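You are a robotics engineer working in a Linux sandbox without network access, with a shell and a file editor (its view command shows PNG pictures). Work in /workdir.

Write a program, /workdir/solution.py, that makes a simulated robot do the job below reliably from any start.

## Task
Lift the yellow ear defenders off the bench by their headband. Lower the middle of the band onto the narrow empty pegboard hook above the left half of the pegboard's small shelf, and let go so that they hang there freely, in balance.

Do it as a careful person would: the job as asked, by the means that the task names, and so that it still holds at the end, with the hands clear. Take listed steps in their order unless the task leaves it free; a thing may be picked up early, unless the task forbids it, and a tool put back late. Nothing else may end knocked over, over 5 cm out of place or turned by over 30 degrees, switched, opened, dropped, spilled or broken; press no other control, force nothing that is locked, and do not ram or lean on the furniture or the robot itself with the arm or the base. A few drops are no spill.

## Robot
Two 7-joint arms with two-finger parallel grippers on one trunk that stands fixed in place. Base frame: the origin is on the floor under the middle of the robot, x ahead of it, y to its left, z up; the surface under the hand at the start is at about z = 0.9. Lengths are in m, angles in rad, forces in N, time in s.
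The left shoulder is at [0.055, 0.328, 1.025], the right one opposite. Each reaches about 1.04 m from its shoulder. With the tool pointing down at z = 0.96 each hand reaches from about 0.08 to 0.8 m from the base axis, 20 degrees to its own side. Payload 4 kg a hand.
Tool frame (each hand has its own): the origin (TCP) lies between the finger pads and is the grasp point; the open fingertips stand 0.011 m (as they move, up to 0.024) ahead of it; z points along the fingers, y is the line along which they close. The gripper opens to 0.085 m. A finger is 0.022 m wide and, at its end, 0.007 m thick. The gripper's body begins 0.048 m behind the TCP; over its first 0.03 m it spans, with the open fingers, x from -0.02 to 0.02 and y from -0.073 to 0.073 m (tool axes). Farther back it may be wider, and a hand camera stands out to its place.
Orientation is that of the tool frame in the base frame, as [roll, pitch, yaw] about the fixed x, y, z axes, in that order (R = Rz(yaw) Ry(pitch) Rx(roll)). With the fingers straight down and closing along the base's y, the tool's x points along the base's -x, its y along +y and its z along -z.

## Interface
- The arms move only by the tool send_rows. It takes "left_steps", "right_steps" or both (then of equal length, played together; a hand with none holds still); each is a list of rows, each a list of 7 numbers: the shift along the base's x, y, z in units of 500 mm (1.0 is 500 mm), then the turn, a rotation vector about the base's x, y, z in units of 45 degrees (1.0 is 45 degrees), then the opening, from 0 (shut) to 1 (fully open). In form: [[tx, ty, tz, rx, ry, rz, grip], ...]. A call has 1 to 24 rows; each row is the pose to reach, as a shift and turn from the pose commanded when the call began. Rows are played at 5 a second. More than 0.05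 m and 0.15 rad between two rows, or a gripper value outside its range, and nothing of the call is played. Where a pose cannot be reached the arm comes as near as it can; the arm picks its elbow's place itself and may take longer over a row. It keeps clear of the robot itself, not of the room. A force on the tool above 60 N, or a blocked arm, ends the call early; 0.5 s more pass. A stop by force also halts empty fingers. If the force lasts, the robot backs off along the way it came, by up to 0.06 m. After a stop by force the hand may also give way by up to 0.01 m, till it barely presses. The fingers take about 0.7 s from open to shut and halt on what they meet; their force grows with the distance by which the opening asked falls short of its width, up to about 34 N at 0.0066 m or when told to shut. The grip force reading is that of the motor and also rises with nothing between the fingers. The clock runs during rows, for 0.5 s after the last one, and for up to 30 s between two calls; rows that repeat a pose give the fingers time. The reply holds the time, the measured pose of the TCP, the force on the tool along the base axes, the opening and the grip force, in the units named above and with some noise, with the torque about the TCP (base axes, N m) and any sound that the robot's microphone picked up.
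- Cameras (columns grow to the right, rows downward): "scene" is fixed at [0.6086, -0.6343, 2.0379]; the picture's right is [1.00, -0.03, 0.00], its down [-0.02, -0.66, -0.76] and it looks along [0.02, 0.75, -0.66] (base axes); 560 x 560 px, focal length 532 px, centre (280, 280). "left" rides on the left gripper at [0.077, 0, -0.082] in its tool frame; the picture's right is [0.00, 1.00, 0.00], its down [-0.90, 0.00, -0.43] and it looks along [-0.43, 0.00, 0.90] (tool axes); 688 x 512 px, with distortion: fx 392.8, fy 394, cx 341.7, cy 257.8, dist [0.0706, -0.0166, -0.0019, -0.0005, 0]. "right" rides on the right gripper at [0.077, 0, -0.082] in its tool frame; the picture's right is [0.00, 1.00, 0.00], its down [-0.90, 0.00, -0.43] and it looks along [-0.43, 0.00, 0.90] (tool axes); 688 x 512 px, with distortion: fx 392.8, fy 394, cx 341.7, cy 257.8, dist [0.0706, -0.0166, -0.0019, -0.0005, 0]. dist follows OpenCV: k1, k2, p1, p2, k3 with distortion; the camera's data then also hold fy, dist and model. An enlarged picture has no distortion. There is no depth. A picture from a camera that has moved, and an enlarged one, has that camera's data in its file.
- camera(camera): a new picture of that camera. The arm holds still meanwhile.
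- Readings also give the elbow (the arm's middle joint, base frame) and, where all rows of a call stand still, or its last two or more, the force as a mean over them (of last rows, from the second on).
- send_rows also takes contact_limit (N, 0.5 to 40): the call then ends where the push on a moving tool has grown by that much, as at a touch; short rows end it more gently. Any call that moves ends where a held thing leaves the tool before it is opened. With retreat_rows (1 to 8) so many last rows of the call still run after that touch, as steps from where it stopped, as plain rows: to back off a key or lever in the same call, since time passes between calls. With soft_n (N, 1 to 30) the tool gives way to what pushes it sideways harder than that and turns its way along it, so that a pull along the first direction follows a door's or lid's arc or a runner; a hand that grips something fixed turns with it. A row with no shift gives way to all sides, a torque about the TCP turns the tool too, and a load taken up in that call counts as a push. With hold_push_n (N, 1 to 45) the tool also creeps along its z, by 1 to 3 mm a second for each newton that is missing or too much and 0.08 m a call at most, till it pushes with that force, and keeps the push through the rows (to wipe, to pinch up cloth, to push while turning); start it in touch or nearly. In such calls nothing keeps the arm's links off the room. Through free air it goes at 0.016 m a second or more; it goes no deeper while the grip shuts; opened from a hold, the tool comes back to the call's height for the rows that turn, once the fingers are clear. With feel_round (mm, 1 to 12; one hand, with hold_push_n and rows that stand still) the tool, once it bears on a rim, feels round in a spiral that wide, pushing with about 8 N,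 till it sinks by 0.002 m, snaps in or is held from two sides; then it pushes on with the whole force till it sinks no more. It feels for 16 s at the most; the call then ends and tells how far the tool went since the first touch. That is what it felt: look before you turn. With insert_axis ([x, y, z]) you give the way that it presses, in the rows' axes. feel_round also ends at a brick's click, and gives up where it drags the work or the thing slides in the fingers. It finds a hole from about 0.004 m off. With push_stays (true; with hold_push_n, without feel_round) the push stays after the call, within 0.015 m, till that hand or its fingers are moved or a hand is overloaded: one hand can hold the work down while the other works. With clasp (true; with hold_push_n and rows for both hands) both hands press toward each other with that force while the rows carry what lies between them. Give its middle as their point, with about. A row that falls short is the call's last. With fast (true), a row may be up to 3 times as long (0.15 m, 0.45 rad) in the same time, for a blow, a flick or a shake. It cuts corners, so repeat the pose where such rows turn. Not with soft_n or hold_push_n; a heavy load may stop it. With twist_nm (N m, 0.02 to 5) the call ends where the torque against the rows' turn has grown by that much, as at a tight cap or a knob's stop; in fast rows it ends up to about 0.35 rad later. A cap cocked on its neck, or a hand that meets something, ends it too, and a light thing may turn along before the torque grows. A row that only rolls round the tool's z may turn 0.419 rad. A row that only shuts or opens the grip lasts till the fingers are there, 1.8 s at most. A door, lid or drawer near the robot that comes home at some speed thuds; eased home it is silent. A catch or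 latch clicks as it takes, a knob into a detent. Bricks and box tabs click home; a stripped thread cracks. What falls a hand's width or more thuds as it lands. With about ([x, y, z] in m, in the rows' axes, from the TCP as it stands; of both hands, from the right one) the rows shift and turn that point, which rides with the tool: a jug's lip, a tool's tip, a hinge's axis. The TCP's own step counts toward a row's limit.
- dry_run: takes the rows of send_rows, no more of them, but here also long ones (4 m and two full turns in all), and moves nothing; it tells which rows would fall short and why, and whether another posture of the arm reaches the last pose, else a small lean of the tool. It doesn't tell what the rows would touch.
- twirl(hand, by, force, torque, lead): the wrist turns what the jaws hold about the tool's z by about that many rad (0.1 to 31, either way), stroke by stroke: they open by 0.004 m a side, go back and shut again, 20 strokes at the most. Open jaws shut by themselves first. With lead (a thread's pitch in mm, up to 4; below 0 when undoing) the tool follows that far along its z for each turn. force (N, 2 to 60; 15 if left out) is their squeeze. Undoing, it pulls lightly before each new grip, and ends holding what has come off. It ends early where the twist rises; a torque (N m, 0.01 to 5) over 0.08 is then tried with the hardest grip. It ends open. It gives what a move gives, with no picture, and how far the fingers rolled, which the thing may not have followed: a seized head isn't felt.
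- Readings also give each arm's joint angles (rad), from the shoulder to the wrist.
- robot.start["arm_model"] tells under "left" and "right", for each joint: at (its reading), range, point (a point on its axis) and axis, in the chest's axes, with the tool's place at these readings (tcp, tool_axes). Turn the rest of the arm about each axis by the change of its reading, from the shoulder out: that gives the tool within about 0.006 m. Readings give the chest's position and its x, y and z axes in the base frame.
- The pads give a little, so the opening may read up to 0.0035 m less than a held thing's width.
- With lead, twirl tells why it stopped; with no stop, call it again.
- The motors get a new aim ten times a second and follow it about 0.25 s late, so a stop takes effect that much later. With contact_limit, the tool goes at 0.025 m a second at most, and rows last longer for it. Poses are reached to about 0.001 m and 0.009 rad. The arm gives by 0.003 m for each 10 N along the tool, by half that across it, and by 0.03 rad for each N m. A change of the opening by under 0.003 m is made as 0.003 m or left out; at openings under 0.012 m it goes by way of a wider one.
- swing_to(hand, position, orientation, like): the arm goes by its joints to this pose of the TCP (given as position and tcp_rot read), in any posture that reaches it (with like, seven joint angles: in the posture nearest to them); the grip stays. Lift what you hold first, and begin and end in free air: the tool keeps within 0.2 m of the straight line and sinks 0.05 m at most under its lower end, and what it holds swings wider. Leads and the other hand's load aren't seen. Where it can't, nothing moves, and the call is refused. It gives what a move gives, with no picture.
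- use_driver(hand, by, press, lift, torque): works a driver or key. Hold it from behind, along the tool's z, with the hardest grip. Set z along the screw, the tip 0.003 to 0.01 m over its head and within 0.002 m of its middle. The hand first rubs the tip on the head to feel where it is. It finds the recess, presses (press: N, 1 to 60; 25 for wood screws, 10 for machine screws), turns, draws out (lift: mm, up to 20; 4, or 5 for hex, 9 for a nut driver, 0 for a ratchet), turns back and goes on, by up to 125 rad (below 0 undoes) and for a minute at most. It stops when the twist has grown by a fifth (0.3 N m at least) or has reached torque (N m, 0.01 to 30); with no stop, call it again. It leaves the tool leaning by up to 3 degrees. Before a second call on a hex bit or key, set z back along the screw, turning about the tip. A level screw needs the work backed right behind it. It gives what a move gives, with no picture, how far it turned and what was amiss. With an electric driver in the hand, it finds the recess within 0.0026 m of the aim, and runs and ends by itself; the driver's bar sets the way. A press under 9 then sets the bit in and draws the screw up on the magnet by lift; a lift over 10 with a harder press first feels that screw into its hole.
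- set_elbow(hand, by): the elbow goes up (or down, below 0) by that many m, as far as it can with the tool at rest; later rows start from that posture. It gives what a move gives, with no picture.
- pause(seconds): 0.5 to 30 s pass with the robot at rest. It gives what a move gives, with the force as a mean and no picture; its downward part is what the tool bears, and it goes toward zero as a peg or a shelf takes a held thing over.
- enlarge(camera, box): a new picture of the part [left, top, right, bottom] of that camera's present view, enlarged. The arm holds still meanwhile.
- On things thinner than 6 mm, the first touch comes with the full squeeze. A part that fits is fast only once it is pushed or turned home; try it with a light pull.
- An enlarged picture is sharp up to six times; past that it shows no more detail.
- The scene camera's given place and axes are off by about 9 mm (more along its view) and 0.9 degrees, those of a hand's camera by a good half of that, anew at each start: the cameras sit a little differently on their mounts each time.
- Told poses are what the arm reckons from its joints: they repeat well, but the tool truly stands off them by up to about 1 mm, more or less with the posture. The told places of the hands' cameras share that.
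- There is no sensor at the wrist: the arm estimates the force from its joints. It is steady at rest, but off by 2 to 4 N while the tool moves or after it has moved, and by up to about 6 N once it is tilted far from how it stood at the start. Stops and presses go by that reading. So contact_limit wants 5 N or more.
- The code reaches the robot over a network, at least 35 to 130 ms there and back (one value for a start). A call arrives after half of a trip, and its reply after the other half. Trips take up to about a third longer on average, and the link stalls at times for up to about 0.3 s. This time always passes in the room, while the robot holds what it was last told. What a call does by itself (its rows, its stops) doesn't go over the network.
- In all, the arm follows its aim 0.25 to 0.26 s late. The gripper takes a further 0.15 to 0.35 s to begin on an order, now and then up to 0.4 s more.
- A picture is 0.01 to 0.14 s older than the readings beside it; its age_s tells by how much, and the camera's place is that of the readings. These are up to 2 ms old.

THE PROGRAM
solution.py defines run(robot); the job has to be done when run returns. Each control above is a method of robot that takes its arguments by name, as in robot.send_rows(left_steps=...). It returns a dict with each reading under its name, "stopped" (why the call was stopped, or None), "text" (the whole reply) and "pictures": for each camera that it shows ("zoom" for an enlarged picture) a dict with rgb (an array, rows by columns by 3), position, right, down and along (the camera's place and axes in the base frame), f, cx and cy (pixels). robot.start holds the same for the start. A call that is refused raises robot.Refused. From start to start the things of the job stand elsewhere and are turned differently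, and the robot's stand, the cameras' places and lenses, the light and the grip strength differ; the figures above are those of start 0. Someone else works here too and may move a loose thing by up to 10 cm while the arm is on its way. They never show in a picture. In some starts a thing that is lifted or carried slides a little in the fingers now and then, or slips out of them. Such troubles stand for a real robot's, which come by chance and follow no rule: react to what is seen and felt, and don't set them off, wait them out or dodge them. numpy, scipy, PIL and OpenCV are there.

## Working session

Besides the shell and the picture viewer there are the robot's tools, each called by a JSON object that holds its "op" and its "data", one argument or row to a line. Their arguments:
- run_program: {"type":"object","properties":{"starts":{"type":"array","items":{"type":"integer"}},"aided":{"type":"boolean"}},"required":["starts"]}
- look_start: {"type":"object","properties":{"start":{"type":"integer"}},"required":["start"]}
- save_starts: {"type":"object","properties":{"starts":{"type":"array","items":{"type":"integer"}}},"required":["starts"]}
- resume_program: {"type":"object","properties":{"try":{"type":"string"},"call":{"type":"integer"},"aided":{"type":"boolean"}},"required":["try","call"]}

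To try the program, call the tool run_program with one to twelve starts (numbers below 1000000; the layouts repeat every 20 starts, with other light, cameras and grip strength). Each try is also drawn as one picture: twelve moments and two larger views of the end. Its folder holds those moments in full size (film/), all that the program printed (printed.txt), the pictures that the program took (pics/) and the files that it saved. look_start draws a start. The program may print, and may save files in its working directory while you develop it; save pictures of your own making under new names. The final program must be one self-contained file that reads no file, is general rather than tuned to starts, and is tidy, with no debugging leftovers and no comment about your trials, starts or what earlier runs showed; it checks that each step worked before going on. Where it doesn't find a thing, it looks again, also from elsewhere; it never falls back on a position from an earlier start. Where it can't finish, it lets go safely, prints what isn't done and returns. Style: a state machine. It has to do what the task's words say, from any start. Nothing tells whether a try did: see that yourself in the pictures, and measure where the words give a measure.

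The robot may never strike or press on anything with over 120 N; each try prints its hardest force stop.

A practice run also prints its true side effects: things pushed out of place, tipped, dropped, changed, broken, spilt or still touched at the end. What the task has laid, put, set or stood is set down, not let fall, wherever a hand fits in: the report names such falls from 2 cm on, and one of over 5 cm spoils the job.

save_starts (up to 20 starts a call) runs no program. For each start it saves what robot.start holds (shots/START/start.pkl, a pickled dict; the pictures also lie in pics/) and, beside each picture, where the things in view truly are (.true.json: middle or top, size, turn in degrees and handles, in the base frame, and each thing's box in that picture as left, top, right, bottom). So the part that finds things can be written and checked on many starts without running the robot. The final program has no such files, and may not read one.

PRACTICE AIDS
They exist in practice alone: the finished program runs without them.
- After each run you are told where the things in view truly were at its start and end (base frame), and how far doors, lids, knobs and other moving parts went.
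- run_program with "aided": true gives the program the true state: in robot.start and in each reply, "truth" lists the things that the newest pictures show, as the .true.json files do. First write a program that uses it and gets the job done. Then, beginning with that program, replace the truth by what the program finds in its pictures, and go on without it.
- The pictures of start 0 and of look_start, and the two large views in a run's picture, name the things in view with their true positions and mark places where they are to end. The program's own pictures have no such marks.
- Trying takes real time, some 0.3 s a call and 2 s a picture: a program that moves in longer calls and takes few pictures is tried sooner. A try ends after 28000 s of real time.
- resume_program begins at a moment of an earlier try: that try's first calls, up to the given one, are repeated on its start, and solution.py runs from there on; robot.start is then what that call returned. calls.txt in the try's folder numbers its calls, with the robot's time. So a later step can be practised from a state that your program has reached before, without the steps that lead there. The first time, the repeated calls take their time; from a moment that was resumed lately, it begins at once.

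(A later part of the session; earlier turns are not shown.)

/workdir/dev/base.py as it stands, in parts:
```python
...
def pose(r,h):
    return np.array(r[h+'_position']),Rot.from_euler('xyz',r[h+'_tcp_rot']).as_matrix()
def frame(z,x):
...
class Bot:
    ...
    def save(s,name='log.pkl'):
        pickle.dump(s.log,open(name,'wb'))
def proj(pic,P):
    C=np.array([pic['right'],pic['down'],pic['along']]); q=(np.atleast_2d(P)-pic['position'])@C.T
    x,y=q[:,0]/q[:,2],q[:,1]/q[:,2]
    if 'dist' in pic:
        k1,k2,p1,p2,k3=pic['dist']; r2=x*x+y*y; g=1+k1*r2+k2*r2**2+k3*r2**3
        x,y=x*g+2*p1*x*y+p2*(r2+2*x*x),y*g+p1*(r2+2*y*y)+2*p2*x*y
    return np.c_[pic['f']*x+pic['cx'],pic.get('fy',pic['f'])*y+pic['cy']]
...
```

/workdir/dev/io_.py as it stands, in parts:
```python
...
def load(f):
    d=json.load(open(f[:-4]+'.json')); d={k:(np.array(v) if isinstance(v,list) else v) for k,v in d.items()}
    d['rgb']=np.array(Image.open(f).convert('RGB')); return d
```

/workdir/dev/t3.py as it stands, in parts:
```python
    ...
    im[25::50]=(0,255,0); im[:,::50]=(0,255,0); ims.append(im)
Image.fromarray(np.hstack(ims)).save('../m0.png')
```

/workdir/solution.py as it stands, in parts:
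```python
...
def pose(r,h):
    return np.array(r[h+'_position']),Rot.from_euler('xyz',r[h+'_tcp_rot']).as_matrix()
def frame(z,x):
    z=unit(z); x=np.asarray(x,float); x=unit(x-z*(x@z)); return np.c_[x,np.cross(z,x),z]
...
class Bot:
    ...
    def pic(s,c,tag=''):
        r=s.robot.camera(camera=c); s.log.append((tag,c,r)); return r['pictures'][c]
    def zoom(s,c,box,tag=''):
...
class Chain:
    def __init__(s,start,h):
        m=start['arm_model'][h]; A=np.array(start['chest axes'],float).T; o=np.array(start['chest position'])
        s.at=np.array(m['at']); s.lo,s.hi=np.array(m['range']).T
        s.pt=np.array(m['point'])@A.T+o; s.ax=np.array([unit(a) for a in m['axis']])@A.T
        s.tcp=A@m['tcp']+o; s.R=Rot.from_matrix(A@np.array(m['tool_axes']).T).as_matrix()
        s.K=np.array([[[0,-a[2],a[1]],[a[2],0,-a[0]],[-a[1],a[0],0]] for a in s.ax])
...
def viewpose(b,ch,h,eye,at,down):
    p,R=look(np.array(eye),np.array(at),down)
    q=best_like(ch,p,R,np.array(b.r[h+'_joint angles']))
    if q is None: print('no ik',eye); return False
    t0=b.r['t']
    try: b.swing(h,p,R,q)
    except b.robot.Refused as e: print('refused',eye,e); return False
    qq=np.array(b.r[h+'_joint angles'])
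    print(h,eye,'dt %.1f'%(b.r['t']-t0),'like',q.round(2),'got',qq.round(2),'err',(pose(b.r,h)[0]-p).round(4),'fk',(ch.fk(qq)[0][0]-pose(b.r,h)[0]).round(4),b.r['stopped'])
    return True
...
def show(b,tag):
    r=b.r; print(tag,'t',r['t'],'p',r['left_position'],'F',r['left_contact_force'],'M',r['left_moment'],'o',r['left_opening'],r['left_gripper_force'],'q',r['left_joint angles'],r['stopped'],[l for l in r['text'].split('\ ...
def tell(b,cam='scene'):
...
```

```bash
cd /workdir/dev; cat > fitm.py <<'EOF'
from base import *; from io_ import *
from scipy.optimize import least_squares
import scipy.ndimage as ndi
P0=dict(rx=.0535,ry=.0535,ht=.0033,ht2=.003,hw=.0175,end=1.88,tip=.7,cy=-.078,hy=.05,hz=.041,ex=2.3,x0=.007,xa=.011,x1=.021,xb=.038,xc=.053,x2=.061,s0=.85,sa=.98,s1=1.,sb=.95,sc=.75,s2=.45,sq=1.0,tl=0.0)
def parts(m):
    out=[]
    ang=np.linspace(-1,1,19)*m['end']
    def ring(a,k):
        r=np.array([np.sin(a),np.cos(a),0]); c=np.array([m['rx']*r[0],m['ry']*r[1],0]); w=m['hw']*(m['tip'] if k in(0,18) else 1); t=m['ht'] if abs(a)<0.9 else m['ht2']
        return [c+r*t*i+[0,0,w*j] for i,j in((1,.85),(.4,1),(-.4,1),(-1,.85),(-1,-.85),(-.4,-1),(.4,-1),(1,-.85))]
    for k in range(18): out.append((1,np.array(ring(ang[k],k)+ring(ang[k+1],k+1))))
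    a=np.linspace(0,2*np.pi,28,endpoint=False); e=2/m['ex']; y=np.sign(np.cos(a))*np.abs(np.cos(a))**e*m['hy']; z=np.sign(np.sin(a))*np.abs(np.sin(a))**e*m['hz']
    for sg in(-1,1):
        oval=lambda x,s:np.c_[sg*(x+m['tl']*y*s),m['cy']+y*s,z*s]
        out.append((1,np.vstack([oval(m['x0'],m['s0']),oval(m['xa'],m['sa']),oval(m['x1'],m['sq'])])))
        out.append((2,np.vstack([oval(m['x1'],1.0),oval(m['xb'],m['sb']),oval(m['xc'],m['sc']),oval(m['x2'],m['s2'])])))
    return out
def pin(pic):
    q=dict(pic)
    if 'dist' in q:
        K=np.array([[q['f'],0,q['cx']],[0,q['fy'],q['cy']],[0,0,1]]); q['rgb']=cv2.undistort(q['rgb'],K,np.array(q.pop('dist')))
    return q
def contour(pic,pts,p,R):
    H,W=pic['rgb'].shape[:2]; ids=np.zeros((H,W),np.uint8); eye=(pic['position']-p)@R
    d=[np.linalg.norm(V.mean(0)-eye) for c,V in pts]
    for k in(18,20):
        x1=pts[k+1][1][0,0]; outside=(eye[0]-x1)*np.sign(x1)>0; d[k]=d[k+1]+(1e-4 if outside else -1e-4)
    order=np.argsort(d)[::-1]; S=[]; off=np.cumsum([0]+[len(V) for c,V in pts]); cls=np.zeros(len(pts)+1,int)
    for n,k in enumerate(order):
        c,V=pts[k]; u=proj(pic,V@R.T+p); h=cv2.convexHull(u.astype(np.float32),returnPoints=False)[:,0]; cls[n+1]=c
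        cv2.fillConvexPoly(ids,np.int32(np.round(u[h]*16)),n+1,shift=4)
        for i,j in zip(h,np.roll(h,-1)):
            e=u[j]-u[i]; l=np.linalg.norm(e)
            m=int(l/8+0.7)
            for t in (np.arange(m)+.5)/max(m,1): S.append([off[k]+i,off[k]+j,t,*(u[i]+t*e),e[1]/l,-e[0]/l,n+1])
    S=np.array(S); at=lambda o:ndi.map_coordinates(ids,(S[:,3:5]+o*S[:,5:7]).T[::-1],order=0)
    me=S[:,7].astype(int); i,o=at(-2),at(2.5)
    keep=(cls[i]==cls[me])&(cls[o]!=cls[me])&(o<me)&(S[:,3]>8)&(S[:,4]>8)&(S[:,3]<W-8)&(S[:,4]<H-8)
    return S[keep],cls[me[keep]],cls[ids]
def feats(rgb):
    l=np.log(cv2.GaussianBlur(rgb.astype(np.float32),(0,0),0.8)+8); return np.dstack([l.mean(2),l[...,0]-l[...,1],l[...,1]-l[...,2]])
def probs(F,lab):
    b=np.clip(((F-[2.5,-.3,-.3])/[.2,.04,.05]).astype(int),0,[15,31,31]); idx=(b[...,0]*32+b[...,1])*32+b[...,2]
    near=cv2.dilate((lab>0).astype(np.uint8),np.ones((41,41)))>0; Hs=[]
    for c in range(3):
        m=(cv2.erode((lab==c).astype(np.uint8),np.ones((3,3)))>0)&near
        h=ndi.gaussian_filter(np.bincount(idx[m],minlength=16*32*32).reshape(16,32,32).astype(float),0.7).ravel(); Hs.append(h/h.sum()+1e-6)
    Hs=np.array(Hs); Hs/=Hs.sum(0); return Hs[:,idx]
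def edges(Pm,S,c,L):
    o=np.arange(-L,L+.1,.5); U=S[:,None,3:5]+o[None,:,None]*S[:,None,5:7]
    v=ndi.map_coordinates(Pm,[np.repeat(c[:,None],len(o),1),U[...,1],U[...,0]],order=1,mode='nearest')
    k=np.r_[np.ones(8),0,-np.ones(8)]/8; g=ndi.correlate1d(v,k,axis=1,mode='nearest'); w=g*np.exp(-.5*(o/L)**2); j=w.argmax(1)
    return o[j],g[np.arange(len(j)),j]
def rest(t):
    R=Rot.from_euler('z',t['yaw'],degrees=True).as_matrix()@Rot.from_euler('x',-t['tilt']*0-10,degrees=True).as_matrix()
    return np.array(t['handles'][0])-0.055*R[:,1],R
if __name__=='__main__':
    t0={'yaw':102,'tilt':0,'handles':[[0.499,-0.06,0.917]]}; t11={'yaw':-84,'tilt':0,'handles':[[0.593,-0.051,0.917]]}
    V=[(load(f'../runs/003_start0/pics/{n}_zoom.png'),*rest(t0)) for n in('004','007','011','014')]+[(load(f'../runs/002_start0/pics/{n}_zoom.png'),*rest(t0)) for n in('009','013')]+[(load(f'../runs/003_start0/pics/032_left.png'),*rest(t0))]
    RH=np.array([[0,-1,0],[0,0,1],[-1,0,0]],float).T@Rot.from_euler('z',0.07).as_matrix()
    V.append((load('../runs/004_start11/pics/039_zoom.png'),np.array([0.5502, -0.0206, 1.52])+[.008,-.042,.0285]-0.055*RH[:,1],RH))
    V.append((load('../runs/004_start11/pics/011_left.png'),*rest(t11)))
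    V=[[pin(v[0]),v[1],v[2]] for v in V]; F=[feats(v[0]['rgb']) for v in V]; m=dict(P0); keys=[k for k in m if k!='s1']
    sc=np.array([.003 if abs(P0[k])<.1 and k!='tl' else .1 for k in keys]); x0=np.array([P0[k] for k in keys])
    for it,L in enumerate([30,30,20,20,14,14,10,10,8,8,6,6,5,5]):
        pts=parts(m); D=[]
        for (pic,p,R),f in zip(V,F):
            S,c,lab=contour(pic,pts,p,R); d,g=edges(probs(f,lab),S,c,L); k=g>0.4; D.append((S[k],d[k]))
        def res(x):
            mm=dict(m,**dict(zip(keys,x[:len(keys)]*sc+x0))); A=np.vstack([v for c,v in parts(mm)]); r=[]
            for n,((pic,p,R),(S,d)) in enumerate(zip(V,D)):
                y=x[len(keys)+6*n:][:6]; X=A[S[:,0].astype(int)]*(1-S[:,2:3])+A[S[:,1].astype(int)]*S[:,2:3]
                u=proj(pic,X@(Rot.from_rotvec(y[3:]*.05).as_matrix()@R).T+p+y[:3]*.005); r.append(((u-S[:,3:5])*S[:,5:7]).sum(1)-d); r.append(y*.5)
            Ar=A@Rot.from_euler('x',-10,degrees=True).as_matrix().T; ext=np.ptp(Ar,axis=0)
            return np.concatenate(r+[x[:len(keys)]*(1 if it>3 else 30),np.repeat((ext-[.126,.191,.082])*[0,2000,2000],30)])
        x=least_squares(res,np.r_[(np.array([m[k] for k in keys])-x0)/sc,np.zeros(6*len(V))],loss='cauchy',f_scale=L/4,max_nfev=8).x
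        m.update(zip(keys,x[:len(keys)]*sc+x0))
        for n,v in enumerate(V):
            y=x[len(keys)+6*n:][:6]; v[1]=v[1]+y[:3]*.005; v[2]=Rot.from_rotvec(y[3:]*.05).as_matrix()@v[2]
        print(it,[round(float(np.median(np.abs(d))),1) for S,d in D])
    print({k:round(float(v),4) for k,v in m.items()}); ims=[]
    for pic,p,R in V:
        print(p,Rot.from_matrix(R).as_euler('xyz',degrees=True))
        S,c,lab=contour(pic,parts(m),p,R); im=pic['rgb'].copy()
        for u,cc in zip(S[:,3:5],c): cv2.circle(im,tuple(np.int32(u.round())),1,(0,255,0) if cc==1 else (255,0,255),-1)
        ims.append(im[:510,100:620])
    Image.fromarray(np.vstack([np.hstack(ims[k:k+3]) for k in(0,3,6)])).save('../m0.png')
EOF
time python3 fitm.py
```

```text
0 [11.2, 14.5, 9.0, 10.5, 6.0, 8.0, 5.5, 6.8, 7.0]
1 [2.0, 2.0, 3.0, 2.5, 1.5, 2.0, 1.0, 2.0, 1.5]
2 [1.5, 1.0, 1.0, 1.0, 1.0, 1.0, 1.0, 1.0, 1.0]
3 [1.0, 1.0, 1.0, 1.0, 1.0, 0.5, 0.5, 0.5, 1.0]
4 [1.0, 1.0, 1.0, 1.0, 0.5, 0.5, 0.5, 0.5, 0.5]
5 [0.5, 1.0, 1.0, 1.0, 0.5, 0.5, 0.5, 0.5, 0.5]
6 [0.5, 1.0, 1.0, 0.5, 0.5, 0.5, 0.5, 0.5, 0.5]
7 [0.5, 0.5, 1.0, 0.5, 0.5, 0.5, 0.5, 0.5, 0.5]
8 [0.5, 0.5, 1.0, 0.5, 0.5, 0.5, 0.5, 0.5, 0.5]
9 [0.5, 0.5, 1.0, 0.5, 0.5, 0.5, 0.5, 0.5, 0.5]
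10 [0.5, 0.5, 1.0, 0.5, 0.5, 0.5, 0.5, 0.5, 0.5]
11 [0.5, 0.5, 1.0, 0.5, 0.5, 0.5, 0.5, 0.5, 0.5]
12 [0.5, 0.5, 1.0, 0.5, 0.5, 0.5, 0.5, 0.5, 0.5]
13 [0.5, 0.5, 1.0, 0.5, 0.5, 0.5, 0.5, 0.5, 0.5]
{'rx': 0.0539, 'ry': 0.0556, 'ht': 0.0029, 'ht2': 0.0029, 'hw': 0.0171, 'end': 1.9466, 'tip': 0.3538, 'cy': -0.0826, 'hy': 0.0493, 'hz': 0.0403, 'ex': 2.0542, 'x0': 0.0127, 'xa': 0.0169, 'x1': 0.0282, 'xb': 0.035, 'xc': 0.0519, 'x2': 0.0622, 's0': 0.815, 'sa': 0.9981, 's1': 1.0, 'sb': 1.009, 'sc': 0.8765, 's2': 0.4731, 'sq': 0.9963, 'tl': -0.0044}
[ 0.5596 -0.0433  0.9271] [-10.0135  -0.6663 102.124 ]
[ 0.5593 -0.0469  0.9276] [ -9.8137  -0.1253 102.2468]
[ 0.5567 -0.046   0.9314] [ -9.8816  -0.4312 102.0414]
[ 0.5598 -0.0437  0.9277] [-10.1178  -0.6221 102.1548]
[ 0.5577 -0.0447  0.9306] [-10.018   -0.5201 102.3191]
[ 0.5588 -0.0421  0.9269] [ -9.7974  -0.5678 102.1571]
[ 0.5669 -0.0527  0.9216] [ -9.8102   0.5699 102.6638]
[ 0.5619 -0.0658  1.486 ] [ 90.4412  -4.4074 -88.9619]
[ 0.5417 -0.0583  0.9282] [ -9.5968  -0.1403 -83.9956]
real	0m15.501s
user	0m22.776s
sys	0m0.356s
```

View /workdir/m0.png

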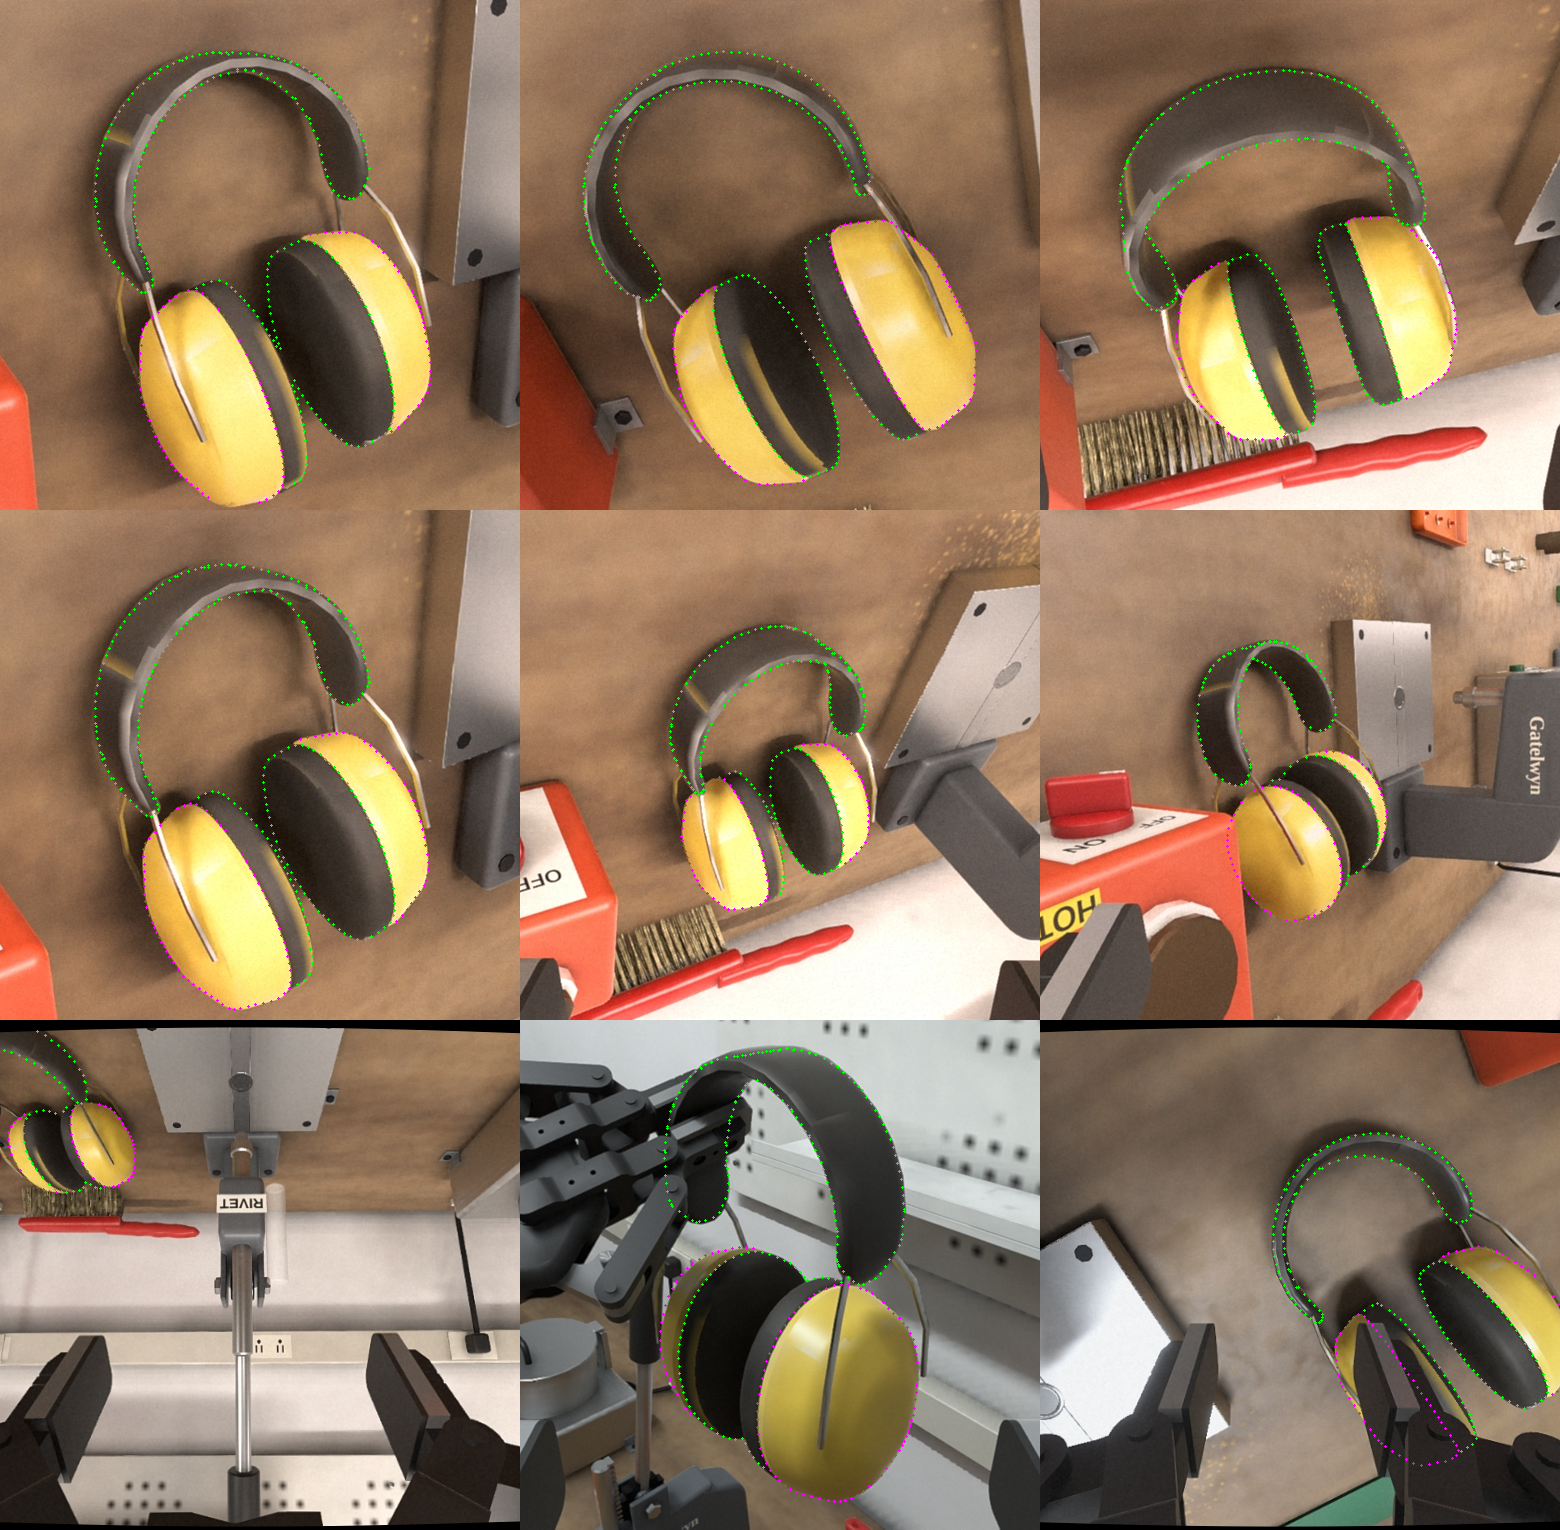

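```bash
mkdir -p /workdir/parts && cd /workdir/parts && cat > p0_head.py <<'EOF'
"""Hang the yellow ear defenders on the narrow, empty pegboard hook.

The hand cameras calibrate themselves on the pegboard's holes and measure the hook,
the bench fittings and the defenders. The hook is near the end of the left arm's
reach, so that hand has to hold the band at a slant, beside its middle. Where it
cannot take this grip at once, a hand first lays the defenders on a bare spot where
it can. The right camera then guides the band's middle onto the hook.

Poses are 4 x 4 matrices in the base frame; lengths are in m, angles in rad.
"""
import itertools
from collections import Counter, namedtuple

import cv2
import numpy as np
from scipy import ndimage
from scipy.optimize import least_squares
from scipy.spatial import cKDTree
from scipy.spatial.transform import Rotation
from scipy.special import expit

AHEAD, LEFT, UP = np.eye(3)
BENCH_Z = 0.9
FULL_OPENING = 0.085


class Setback(Exception):
    """A step did not work; the state machine decides how to go on."""


# ------------------------------------------------------------------ geometry

def unit(v):
    v = np.asarray(v, float)
    return v / np.linalg.norm(v, axis=-1, keepdims=True)


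def turn(rotvec):
    return Rotation.from_rotvec(rotvec).as_matrix()


def make_pose(position, axes=np.eye(3)):
    pose = np.eye(4)
    pose[:3, :3], pose[:3, 3] = axes, position
    return pose


def axes_from(z, towards_x):
    z = unit(z)
    x = unit(towards_x - z * np.dot(towards_x, z))
    return np.column_stack([x, np.cross(z, x), z])


def inverse(pose):
    return np.linalg.inv(pose)


def place(pose, points):
    """Points given in a frame, or in each of a stack of frames, in the base frame."""
    points = np.asarray(points, float)
    if points.ndim == 1:
        return pose[..., :3, :3] @ points + pose[..., :3, 3]
    return points @ np.swapaxes(pose[..., :3, :3], -1, -2) + pose[..., None, :3, 3]


def shifted(pose, by):
    moved = pose.copy()
    moved[..., :3, 3] += by
    return moved


def backed(pose, distance):
    """A tool pose drawn back along the fingers."""
    return shifted(pose, -distance * pose[..., :3, 2])


def difference(start, end):
    """Shift and rotation vector that lead from one pose to another."""
    rotation = end[..., :3, :3] @ np.swapaxes(start[..., :3, :3], -1, -2)
    return end[..., :3, 3] - start[..., :3, 3], Rotation.from_matrix(rotation).as_rotvec()


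def apart(first, second):
    """Distance and angle between two poses."""
    return tuple(np.linalg.norm(part) for part in difference(first, second))


def grid(*ranges):
    return np.stack(np.meshgrid(*ranges, indexing="ij"), -1).reshape(-1, len(ranges))


EOF
cat > p1_motion.py <<'EOF'
# ------------------------------------------------------------------ arms and room

CAMERA_IN_TOOL = make_pose([0.077, 0, -0.082], axes_from([-0.431, 0, 0.902], LEFT))
WRIST_BEHIND_TCP = 0.31
WRIST_REACH = 0.728
JOINT_MARGIN = 0.12
SWING_MARGIN = 0.025


def hand_spheres(opening):
    """Rows of x, y, z, radius that enclose gripper, camera and wrist, in tool axes."""
    half = opening / 2
    one_side = [(x, half + 0.003, z, 0.005) for x in (-0.006, 0.006) for z in (0.019, 0.004)]
    one_side += [(0, half + 0.006, -0.010, 0.013), (0, half + 0.010, -0.034, 0.021),
                 (0, half / 2 + 0.032, -0.062, 0.023), (0, 0.028, -0.095, 0.030),
                 (0.058, 0.026, -0.152, 0.026), (-0.042, 0.012, -0.102, 0.024)]
    middle = [(0, 0, -0.070, 0.028), (0, 0, -0.125, 0.042), (0.084, 0, -0.097, 0.025),
              (0.052, 0, -0.110, 0.014), (0, 0, -0.170, 0.048), (0, 0, -0.215, 0.050),
              (0, 0, -0.262, 0.055)]
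    return np.vstack([one_side, np.array(one_side) * [1, -1, 1, 1], middle])


def moved_spheres(pose, spheres):
    centres = place(pose, spheres[:, :3])
    radii = np.broadcast_to(spheres[:, 3:], centres.shape[:-1] + (1,))
    return np.concatenate([centres, radii], -1)


def sphere_gap(first, second):
    """Least gap between two sets of spheres, for each entry of a stack."""
    a, b = first[..., :3], second[..., :3]
    squares = ((a * a).sum(-1)[..., :, None] + (b * b).sum(-1)[..., None, :]
               - 2 * a @ np.swapaxes(b, -1, -2))
    gaps = np.sqrt(np.maximum(squares, 0)) - first[..., :, None, 3] - second[..., None, :, 3]
    return gaps.min((-1, -2))


def box_gap(spheres, boxes):
    """Least gap between spheres and boxes (pairs of a low and a high corner)."""
    least = np.full(spheres.shape[:-2], np.inf)
    for low, high in boxes:
        beyond = np.maximum(low - spheres[..., :3], spheres[..., :3] - high)
        gaps = np.linalg.norm(np.maximum(beyond, 0), axis=-1) + np.minimum(beyond.max(-1), 0)
        least = np.minimum(least, (gaps - spheres[..., 3]).min(-1))
    return least


class Kinematics:
    """Forward and inverse kinematics of one arm, for many postures at once."""

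    def __init__(self, start, name):
        model = start["arm_model"][name]
        chest = make_pose(start["chest position"], np.transpose(start["chest axes"]))
        self.zero = np.array(model["at"])
        self.low, self.high = np.transpose(model["range"])
        self.points = place(chest, model["point"])
        self.axes = unit(model["axis"]) @ chest[:3, :3].T
        self.skews = np.array([np.cross(np.eye(3), axis) for axis in self.axes])
        tool_axes = Rotation.from_matrix(np.transpose(model["tool_axes"])).as_matrix()
        self.tool = chest @ make_pose(model["tcp"], tool_axes)
        self.seeds = np.random.default_rng(0).uniform(self.low, self.high, (200, 7)) * 0.8

    def forward(self, postures):
        """Tool poses, joint points and joint axes."""
        angles = (np.atleast_2d(postures) - self.zero)[:, :, None, None]
        turns = np.eye(3) + np.sin(angles) * self.skews + (1 - np.cos(angles)) * (self.skews @ self.skews)
        link = np.tile(np.eye(4), (len(angles), 1, 1))
        points, axes = [], []
        for j in range(7):
            points.append(place(link, self.points[j]))
            axes.append(link[:, :3, :3] @ self.axes[j])
            link[:, :3, :3] = link[:, :3, :3] @ turns[:, j]
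            link[:, :3, 3] = points[-1] - link[:, :3, :3] @ self.points[j]
        return link @ self.tool, np.stack(points, 1), np.stack(axes, 1)

    def solve(self, goals, seeds, rounds=25):
        """Postures near the seeds for the tool poses, and which of them get there."""
        q = np.array(np.atleast_2d(seeds), float)
        for _ in range(rounds):
            tools, points, axes = self.forward(q)
            shift, rotvec = difference(tools, goals)
            error = np.hstack([shift, 0.3 * rotvec])
            rates = np.concatenate([np.cross(axes, tools[:, None, :3, 3] - points), 0.3 * axes], 2)
            damping = (0.1 * (error ** 2).sum(1) + 1e-5)[:, None, None] * np.eye(6)
            normal = np.swapaxes(rates, 1, 2) @ rates + damping
            step = (rates @ np.linalg.solve(normal, error[:, :, None]))[:, :, 0]
            q = q + step / np.maximum(1, 2 * np.abs(step).max(1, keepdims=True))
            q = np.clip(q, self.low + JOINT_MARGIN, self.high - JOINT_MARGIN)
        return q, np.linalg.norm(error, axis=1) < 5e-4

    def in_reach(self, goals):
        wrists = backed(goals, WRIST_BEHIND_TCP)[..., :3, 3]
        return np.linalg.norm(wrists - self.points[1], axis=-1) < WRIST_REACH

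    def postures(self, goals, tries, near):
        """Postures that reach any of the tool poses, and the index of each one's pose."""
        seeds = np.vstack([near, self.seeds[:tries - 1]])
        index = np.repeat(np.flatnonzero(self.in_reach(goals)), tries)
        if not len(index):
            return np.empty((0, 7)), index
        q, reached = self.solve(goals[index], np.tile(seeds, (len(index) // tries, 1)))
        return q[reached], index[reached]

    def awkwardness(self, postures):
        """Cost of joints near their ends and of a low or far-flung elbow."""
        slack = np.minimum(postures - self.low, self.high - postures)
        elbows = self.forward(postures)[1][:, 3] - self.points[1]
        return (3 * np.maximum(0.6 - slack, 0).sum(1) - 6 * elbows[:, 2]
                + 20 * np.maximum(-0.05 - elbows[:, 0], 0))

    def effort(self, first, second):
        """Cost of straight swings between postures: joint travel and the tool's way."""
        first, second = np.broadcast_arrays(np.atleast_2d(first), np.atleast_2d(second))
        way = np.stack([self.forward(q)[0][:, :3, 3] for q in np.linspace(first, second, 6)])
        length = np.linalg.norm(np.diff(way, axis=0), axis=2).sum(0)
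        return 0.4 * np.linalg.norm(second - first, axis=1) + 4 * length


class Arm:
    """One arm: its readings, what it carries, and its checked movements."""

    def __init__(self, robot, name, readings, obstacles):
        self.robot, self.name = robot, name
        self.readings, self.obstacles = readings, obstacles
        self.kin = Kinematics(robot.start, name)
        self.other = None
        self.aim = self.tool
        self.grip = 1.0
        self.load = np.empty((0, 4))

    @property
    def tool(self):
        axes = Rotation.from_euler("xyz", self.readings[self.name + "_tcp_rot"]).as_matrix()
        return make_pose(self.readings[self.name + "_position"], axes)

    @property
    def posture(self):
        return np.array(self.readings[self.name + "_joint angles"])

    @property
    def opening(self):
        return self.readings[self.name + "_opening"]

    def spheres(self, postures, opening=None, load=None):
        """Spheres of the upper arm, of the forearm, and of the hand with its load."""
        tools, joints, _ = self.kin.forward(postures)
        shoulder, elbow, wrist = joints[:, 1], joints[:, 3], joints[:, 5]

        def link(start, end):
            centres = np.linspace(start, end, 7, axis=1)
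            return np.concatenate([centres, np.full((len(centres), 7, 1), 0.062)], 2)

        hand = hand_spheres(self.opening if opening is None else opening)
        carried = np.vstack([hand, self.load if load is None else load])
        return link(shoulder, elbow), link(elbow, wrist), moved_spheres(tools, carried)

    def clearance(self, postures, opening=None, load=None, alone=False):
        """Gap of each posture to the room, the arm itself and the other arm."""
        upper, fore, hand = self.spheres(postures, opening, load)
        whole = np.concatenate([upper[:, 2:], fore, hand], 1)
        gap = np.minimum(box_gap(whole, self.obstacles()), sphere_gap(hand, upper))
        if alone:
            return gap
        other = np.concatenate(self.other.spheres(self.other.posture), 1)[0]
        return np.minimum(gap, sphere_gap(whole, other) - 0.02)

    def _is_free(self, start, end, least):
        steps = int(np.abs(end - start).max() / 0.03) + 2
        way = np.linspace(start, end, steps)
        from_ends = np.minimum(np.abs(way - start).max(1), np.abs(way - end).max(1))
        needed = np.minimum(SWING_MARGIN, least + 0.04 * from_ends)
        return all((self.clearance(way[part]) >= needed[part]).all()
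                   for part in (slice(None, None, 6), slice(None)))

    def _route(self, goal):
        """Postures that lead to the goal past all obstacles, or None."""
        start = self.posture
        least = self.clearance([start, goal]).min() - 0.004
        if self._is_free(start, goal, least):
            return [goal]
        rng = np.random.default_rng(1)
        vias = start + rng.random((2500, 1)) * (goal - start)
        vias += rng.normal(size=vias.shape) * rng.uniform(0.1, 0.8, (len(vias), 1))
        vias = np.clip(vias, self.kin.low + 2 * JOINT_MARGIN, self.kin.high - 2 * JOINT_MARGIN)
        vias = vias[self.clearance(vias) > SWING_MARGIN]
        if len(vias):
            order = np.argsort(self.kin.effort(start, vias) + self.kin.effort(vias, goal))
            for via in vias[order[:300]]:
                if self._is_free(start, via, least) and self._is_free(via, goal, least):
                    return [via, goal]
        return None

    def _take(self, reply):
        self.readings.update({key: value for key, value in reply.items() if key != "pictures"})
        return reply["stopped"]

    def _swing_straight(self, end, watch):
        start = self.posture
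        pieces = int(np.abs(end - start).max() / 0.9) + 1
        for q in np.linspace(start, end, pieces + 1)[1:]:
            goal = self.kin.forward(q)[0][0]
            stopped = self._take(self.robot.swing_to(
                hand=self.name, position=goal[:3, 3].tolist(), like=q.tolist(),
                orientation=Rotation.from_matrix(goal[:3, :3]).as_euler("xyz").tolist()))
            self.aim = self.tool if stopped else goal
            if stopped:
                raise Setback(f"the {self.name} arm was stopped: {stopped}")
            if watch:
                watch()

    def swing(self, goals, watch=None):
        """Go by the joints to the first of these postures to which there is a free way."""
        for goal in goals[:6]:
            route = self._route(goal)
            if route is None:
                continue
            try:
                for q in route:
                    self._swing_straight(q, watch)
                return
            except self.robot.Refused:
                continue
        raise Setback(f"the {self.name} arm finds no free way")

    def ranked_postures(self, goals, least=SWING_MARGIN):
        """Postures for any of the tool poses that keep clear of everything, best first."""
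        q, _ = self.kin.postures(np.array(goals), max(200 // len(goals), 30), self.posture)
        if len(q):
            q = q[self.clearance(q) > least]
        if len(q):
            q = q[np.argsort(self.kin.effort(self.posture, q) + self.kin.awkwardness(q))]
        distinct = []
        for candidate in q:
            if all(np.abs(candidate - kept).max() > 0.5 for kept in distinct):
                distinct.append(candidate)
        return distinct

    def look(self, eye, target, rolls=(0, 0.8, -0.8, 1.6, -1.6)):
        """Aim the hand camera; at roll 0 it rides above the gripper."""
        axes = axes_from(np.subtract(target, eye), np.cross(np.subtract(target, eye), UP))
        cameras = [make_pose(eye, axes @ turn([0, 0, roll]) @ turn([-0.15, 0, 0])) for roll in rolls]
        self.swing(self.ranked_postures([camera @ inverse(CAMERA_IN_TOOL) for camera in cameras]))

    def slide(self, goal, step=0.02, **limits):
        """Move the tool along a straight line. Tells whether it arrived."""
        shift, rotvec = difference(self.aim, goal)
        count = int(max(np.linalg.norm(shift) / step, np.linalg.norm(rotvec) / 0.06)) + 1
        whole = np.concatenate([shift / 0.5, rotvec / (np.pi / 4)])
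        for done in range(0, count, 24):
            rows = [(whole * (k + 1) / count).tolist() + [self.grip] for k in range(min(24, count - done))]
            if self._take(self.robot.send_rows(**{self.name + "_steps": rows}, **limits)):
                break
        distance, angle = apart(self.tool, goal)
        arrived = not self.readings["stopped"] and distance < 0.005 and angle < 0.04
        self.aim = goal if arrived else self.tool
        return arrived

    def set_opening(self, opening):
        self.grip = float(opening / FULL_OPENING)
        self._take(self.robot.send_rows(**{self.name + "_steps": [[0.0] * 6 + [self.grip]] * 3}))

    def upward_force(self):
        self._take(self.robot.pause(seconds=0.6))
        return self.readings[self.name + "_contact_force"][2]


EOF
cat > ../dev/survey_run.py <<'EOF'
import pickle,time
def run(robot):
    rd={k:v for k,v in robot.start.items() if k!='pictures'}
    boxes=np.array([[(0.15,-2,0),(2,2,1.0)],[(0.52,-2,0),(2,2,1.42)],[(0.76,-2,0),(2,2,3)]])
    L=Arm(robot,'left',rd,lambda:boxes); R=Arm(robot,'right',rd,lambda:boxes); L.other,R.other=R,L
    log=[]
    def shot(a,tag,eye,at,rolls):
        t=time.process_time(); t0=rd['t']
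        try: a.look(eye,at,rolls)
        except Setback as e: print(tag,eye,e); return
        p=robot.camera(camera=a.name)['pictures'][a.name]; log.append((tag,a.name,p,dict(rd)))
        print(tag,a.name,eye,a.posture.round(2),'cpu %.1f sim %.1f'%(time.process_time()-t,rd['t']-t0))
    H=np.array([0.81,0.064,1.6])
    for tr in robot.start.get('truth',[]):
        if 'hook' in tr['name']: H[1]=tr['top'][1]
    shot(L,'far',(0.33,0.30,1.48),(0.9,0.10,1.55),(np.pi,))
    shot(L,'far',(0.33,0.12,1.55),(0.9,-0.08,1.62),(np.pi,))
    shot(L,'far',(0.36,0.25,1.66),(0.9,0.05,1.52),(1.57,-1.57))
    shot(R,'far',(0.33,-0.30,1.48),(0.9,-0.10,1.55),(np.pi,))
    shot(R,'far',(0.36,-0.20,1.66),(0.9,0.0,1.52),(1.57,-1.57))
    shot(L,'near',H+(-0.22,0.15,0.0),H,(0,))
    shot(L,'near',H+(-0.22,-0.05,0.05),H,(0.8,-0.8))
    shot(L,'bench',(0.30,0.10,1.38),(0.60,0.03,0.95),(np.pi,2.4,-2.4))
    shot(R,'near',H+(-0.22,-0.25,-0.03),H,(0,))
    shot(R,'bench',(0.33,-0.25,1.35),(0.60,-0.02,0.95),(np.pi,2.4,-2.4))
    pickle.dump((log,robot.start),open('views.pkl','wb'))
EOF
cat > ../dev/fake.py <<'EOF'
# kinematic stand-in for the robot, for checking planning offline
import pickle,numpy as np
from scipy.spatial.transform import Rotation
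class Fake:
    class Refused(Exception): pass
    def __init__(s,n,ns):
        s.start=pickle.load(open(f'/workdir/shots/{n}/start.pkl','rb')); s.r={k:v for k,v in s.start.items() if k!='pictures'}; s.ns=ns
        s.kin={h:ns['Kinematics'](s.start,h) for h in('left','right')}; s.trace=[]
    def setq(s,h,q):
        T=s.kin[h].forward(q)[0][0]; s.r['t']+=np.abs(np.array(q)-s.r[h+'_joint angles']).max()/0.35+.6
        s.r[h+'_joint angles']=list(q); s.r[h+'_position']=list(T[:3,3]); s.r[h+'_tcp_rot']=list(Rotation.from_matrix(T[:3,:3]).as_euler('xyz')); s.trace.append((h,np.array(q)))
    def swing_to(s,hand,position,orientation,like): s.setq(hand,like); return dict(s.r)
    def camera(s,camera): return {'pictures':{camera:None}}
EOF
cd /workdir; cat parts/p0_head.py parts/p1_motion.py dev/survey_run.py > solution.py; cd dev; python3 -c "
from fake import *
ns={}; exec(open('../solution.py').read(),ns); ns['run'](Fake(0,ns))"
```

```text
far left (0.33, 0.3, 1.48) [-1.27 -0.44 -0.18  1.35 -1.41  1.54 -2.25] cpu 0.3 sim 5.1
far left (0.33, 0.12, 1.55) [-1.35 -0.53 -0.42  0.91 -1.36  1.45 -2.79] cpu 0.1 sim 2.1
far left (0.36, 0.25, 1.66) [-1.3  -0.37 -0.67  0.61 -0.76  1.42 -1.45] cpu 0.0 sim 5.0
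far right (0.33, -0.3, 1.48) [-1.27 -0.44 -0.18  1.35 -1.41  1.54 -2.25] cpu 0.2 sim 4.8
far right (0.36, -0.2, 1.66) [-1.39 -0.38 -0.86  0.49 -0.65  1.45 -1.59] cpu 0.0 sim 3.1
near [0.59  0.214 1.6  ] the left arm finds no free way
near left [0.59  0.014 1.65 ] [-2.09 -0.42 -2.18  0.62  0.19  0.77  0.29] cpu 0.0 sim 6.2
bench left (0.3, 0.1, 1.38) [-1.65 -0.01 -2.08  1.06 -0.12  1.65  2.23] cpu 0.2 sim 7.3
near [ 0.59  -0.186  1.57 ] the right arm finds no free way
bench right (0.33, -0.25, 1.35) [ 0.45 -0.19 -0.11  1.35  0.1   1.46 -2.31] cpu 0.0 sim 7.0
```

```bash
cd /workdir; python3 - <<'EOF'
s=open('dev/survey_run.py').read()
s=s.replace("[(0.52,-2,0),(2,2,1.42)]","[(0.52,0.12,0),(2,0.25,1.2)],[(0.57,0.13,0),(0.65,0.24,1.38)]")
open('dev/survey_run.py','w').write(s)
EOF
cat parts/p0_head.py parts/p1_motion.py dev/survey_run.py > solution.py; cd dev; python3 -c "
from fake import *
ns={}; exec(open('../solution.py').read(),ns); ns['run'](Fake(0,ns))"
```

```text
far left (0.33, 0.3, 1.48) [-1.27 -0.44 -0.18  1.35 -1.41  1.54 -2.25] cpu 0.0 sim 4.8
far left (0.33, 0.12, 1.55) [-1.35 -0.53 -0.42  0.91 -1.36  1.45 -2.79] cpu 0.0 sim 2.1
far left (0.36, 0.25, 1.66) [-1.3  -0.37 -0.67  0.61 -0.76  1.42 -1.45] cpu 0.0 sim 5.0
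far right (0.33, -0.3, 1.48) [-1.27 -0.44 -0.18  1.35 -1.41  1.54 -2.25] cpu 0.0 sim 4.5
far right (0.36, -0.2, 1.66) [-1.39 -0.38 -0.86  0.49 -0.65  1.45 -1.59] cpu 0.0 sim 3.1
near left [0.59  0.214 1.6  ] [-0.51  0.18 -0.65  1.37 -1.97  0.52  1.99] cpu 0.0 sim 12.2
near left [0.59  0.014 1.65 ] [1.1  0.38 0.85 0.66 0.4  0.79 0.19] cpu 0.3 sim 8.6
bench left (0.3, 0.1, 1.38) [ 1.61 -0.08  0.98  1.1   0.03  1.64  2.08] cpu 0.0 sim 7.2
near right [ 0.59  -0.186  1.57 ] [-0.38  0.27 -0.54  1.39 -2.05  0.81  2.06] cpu 0.0 sim 13.4
bench right (0.33, -0.25, 1.35) [-1.47  0.27 -2.42  1.34 -2.66 -1.54  0.54] cpu 0.2 sim 9.1
```

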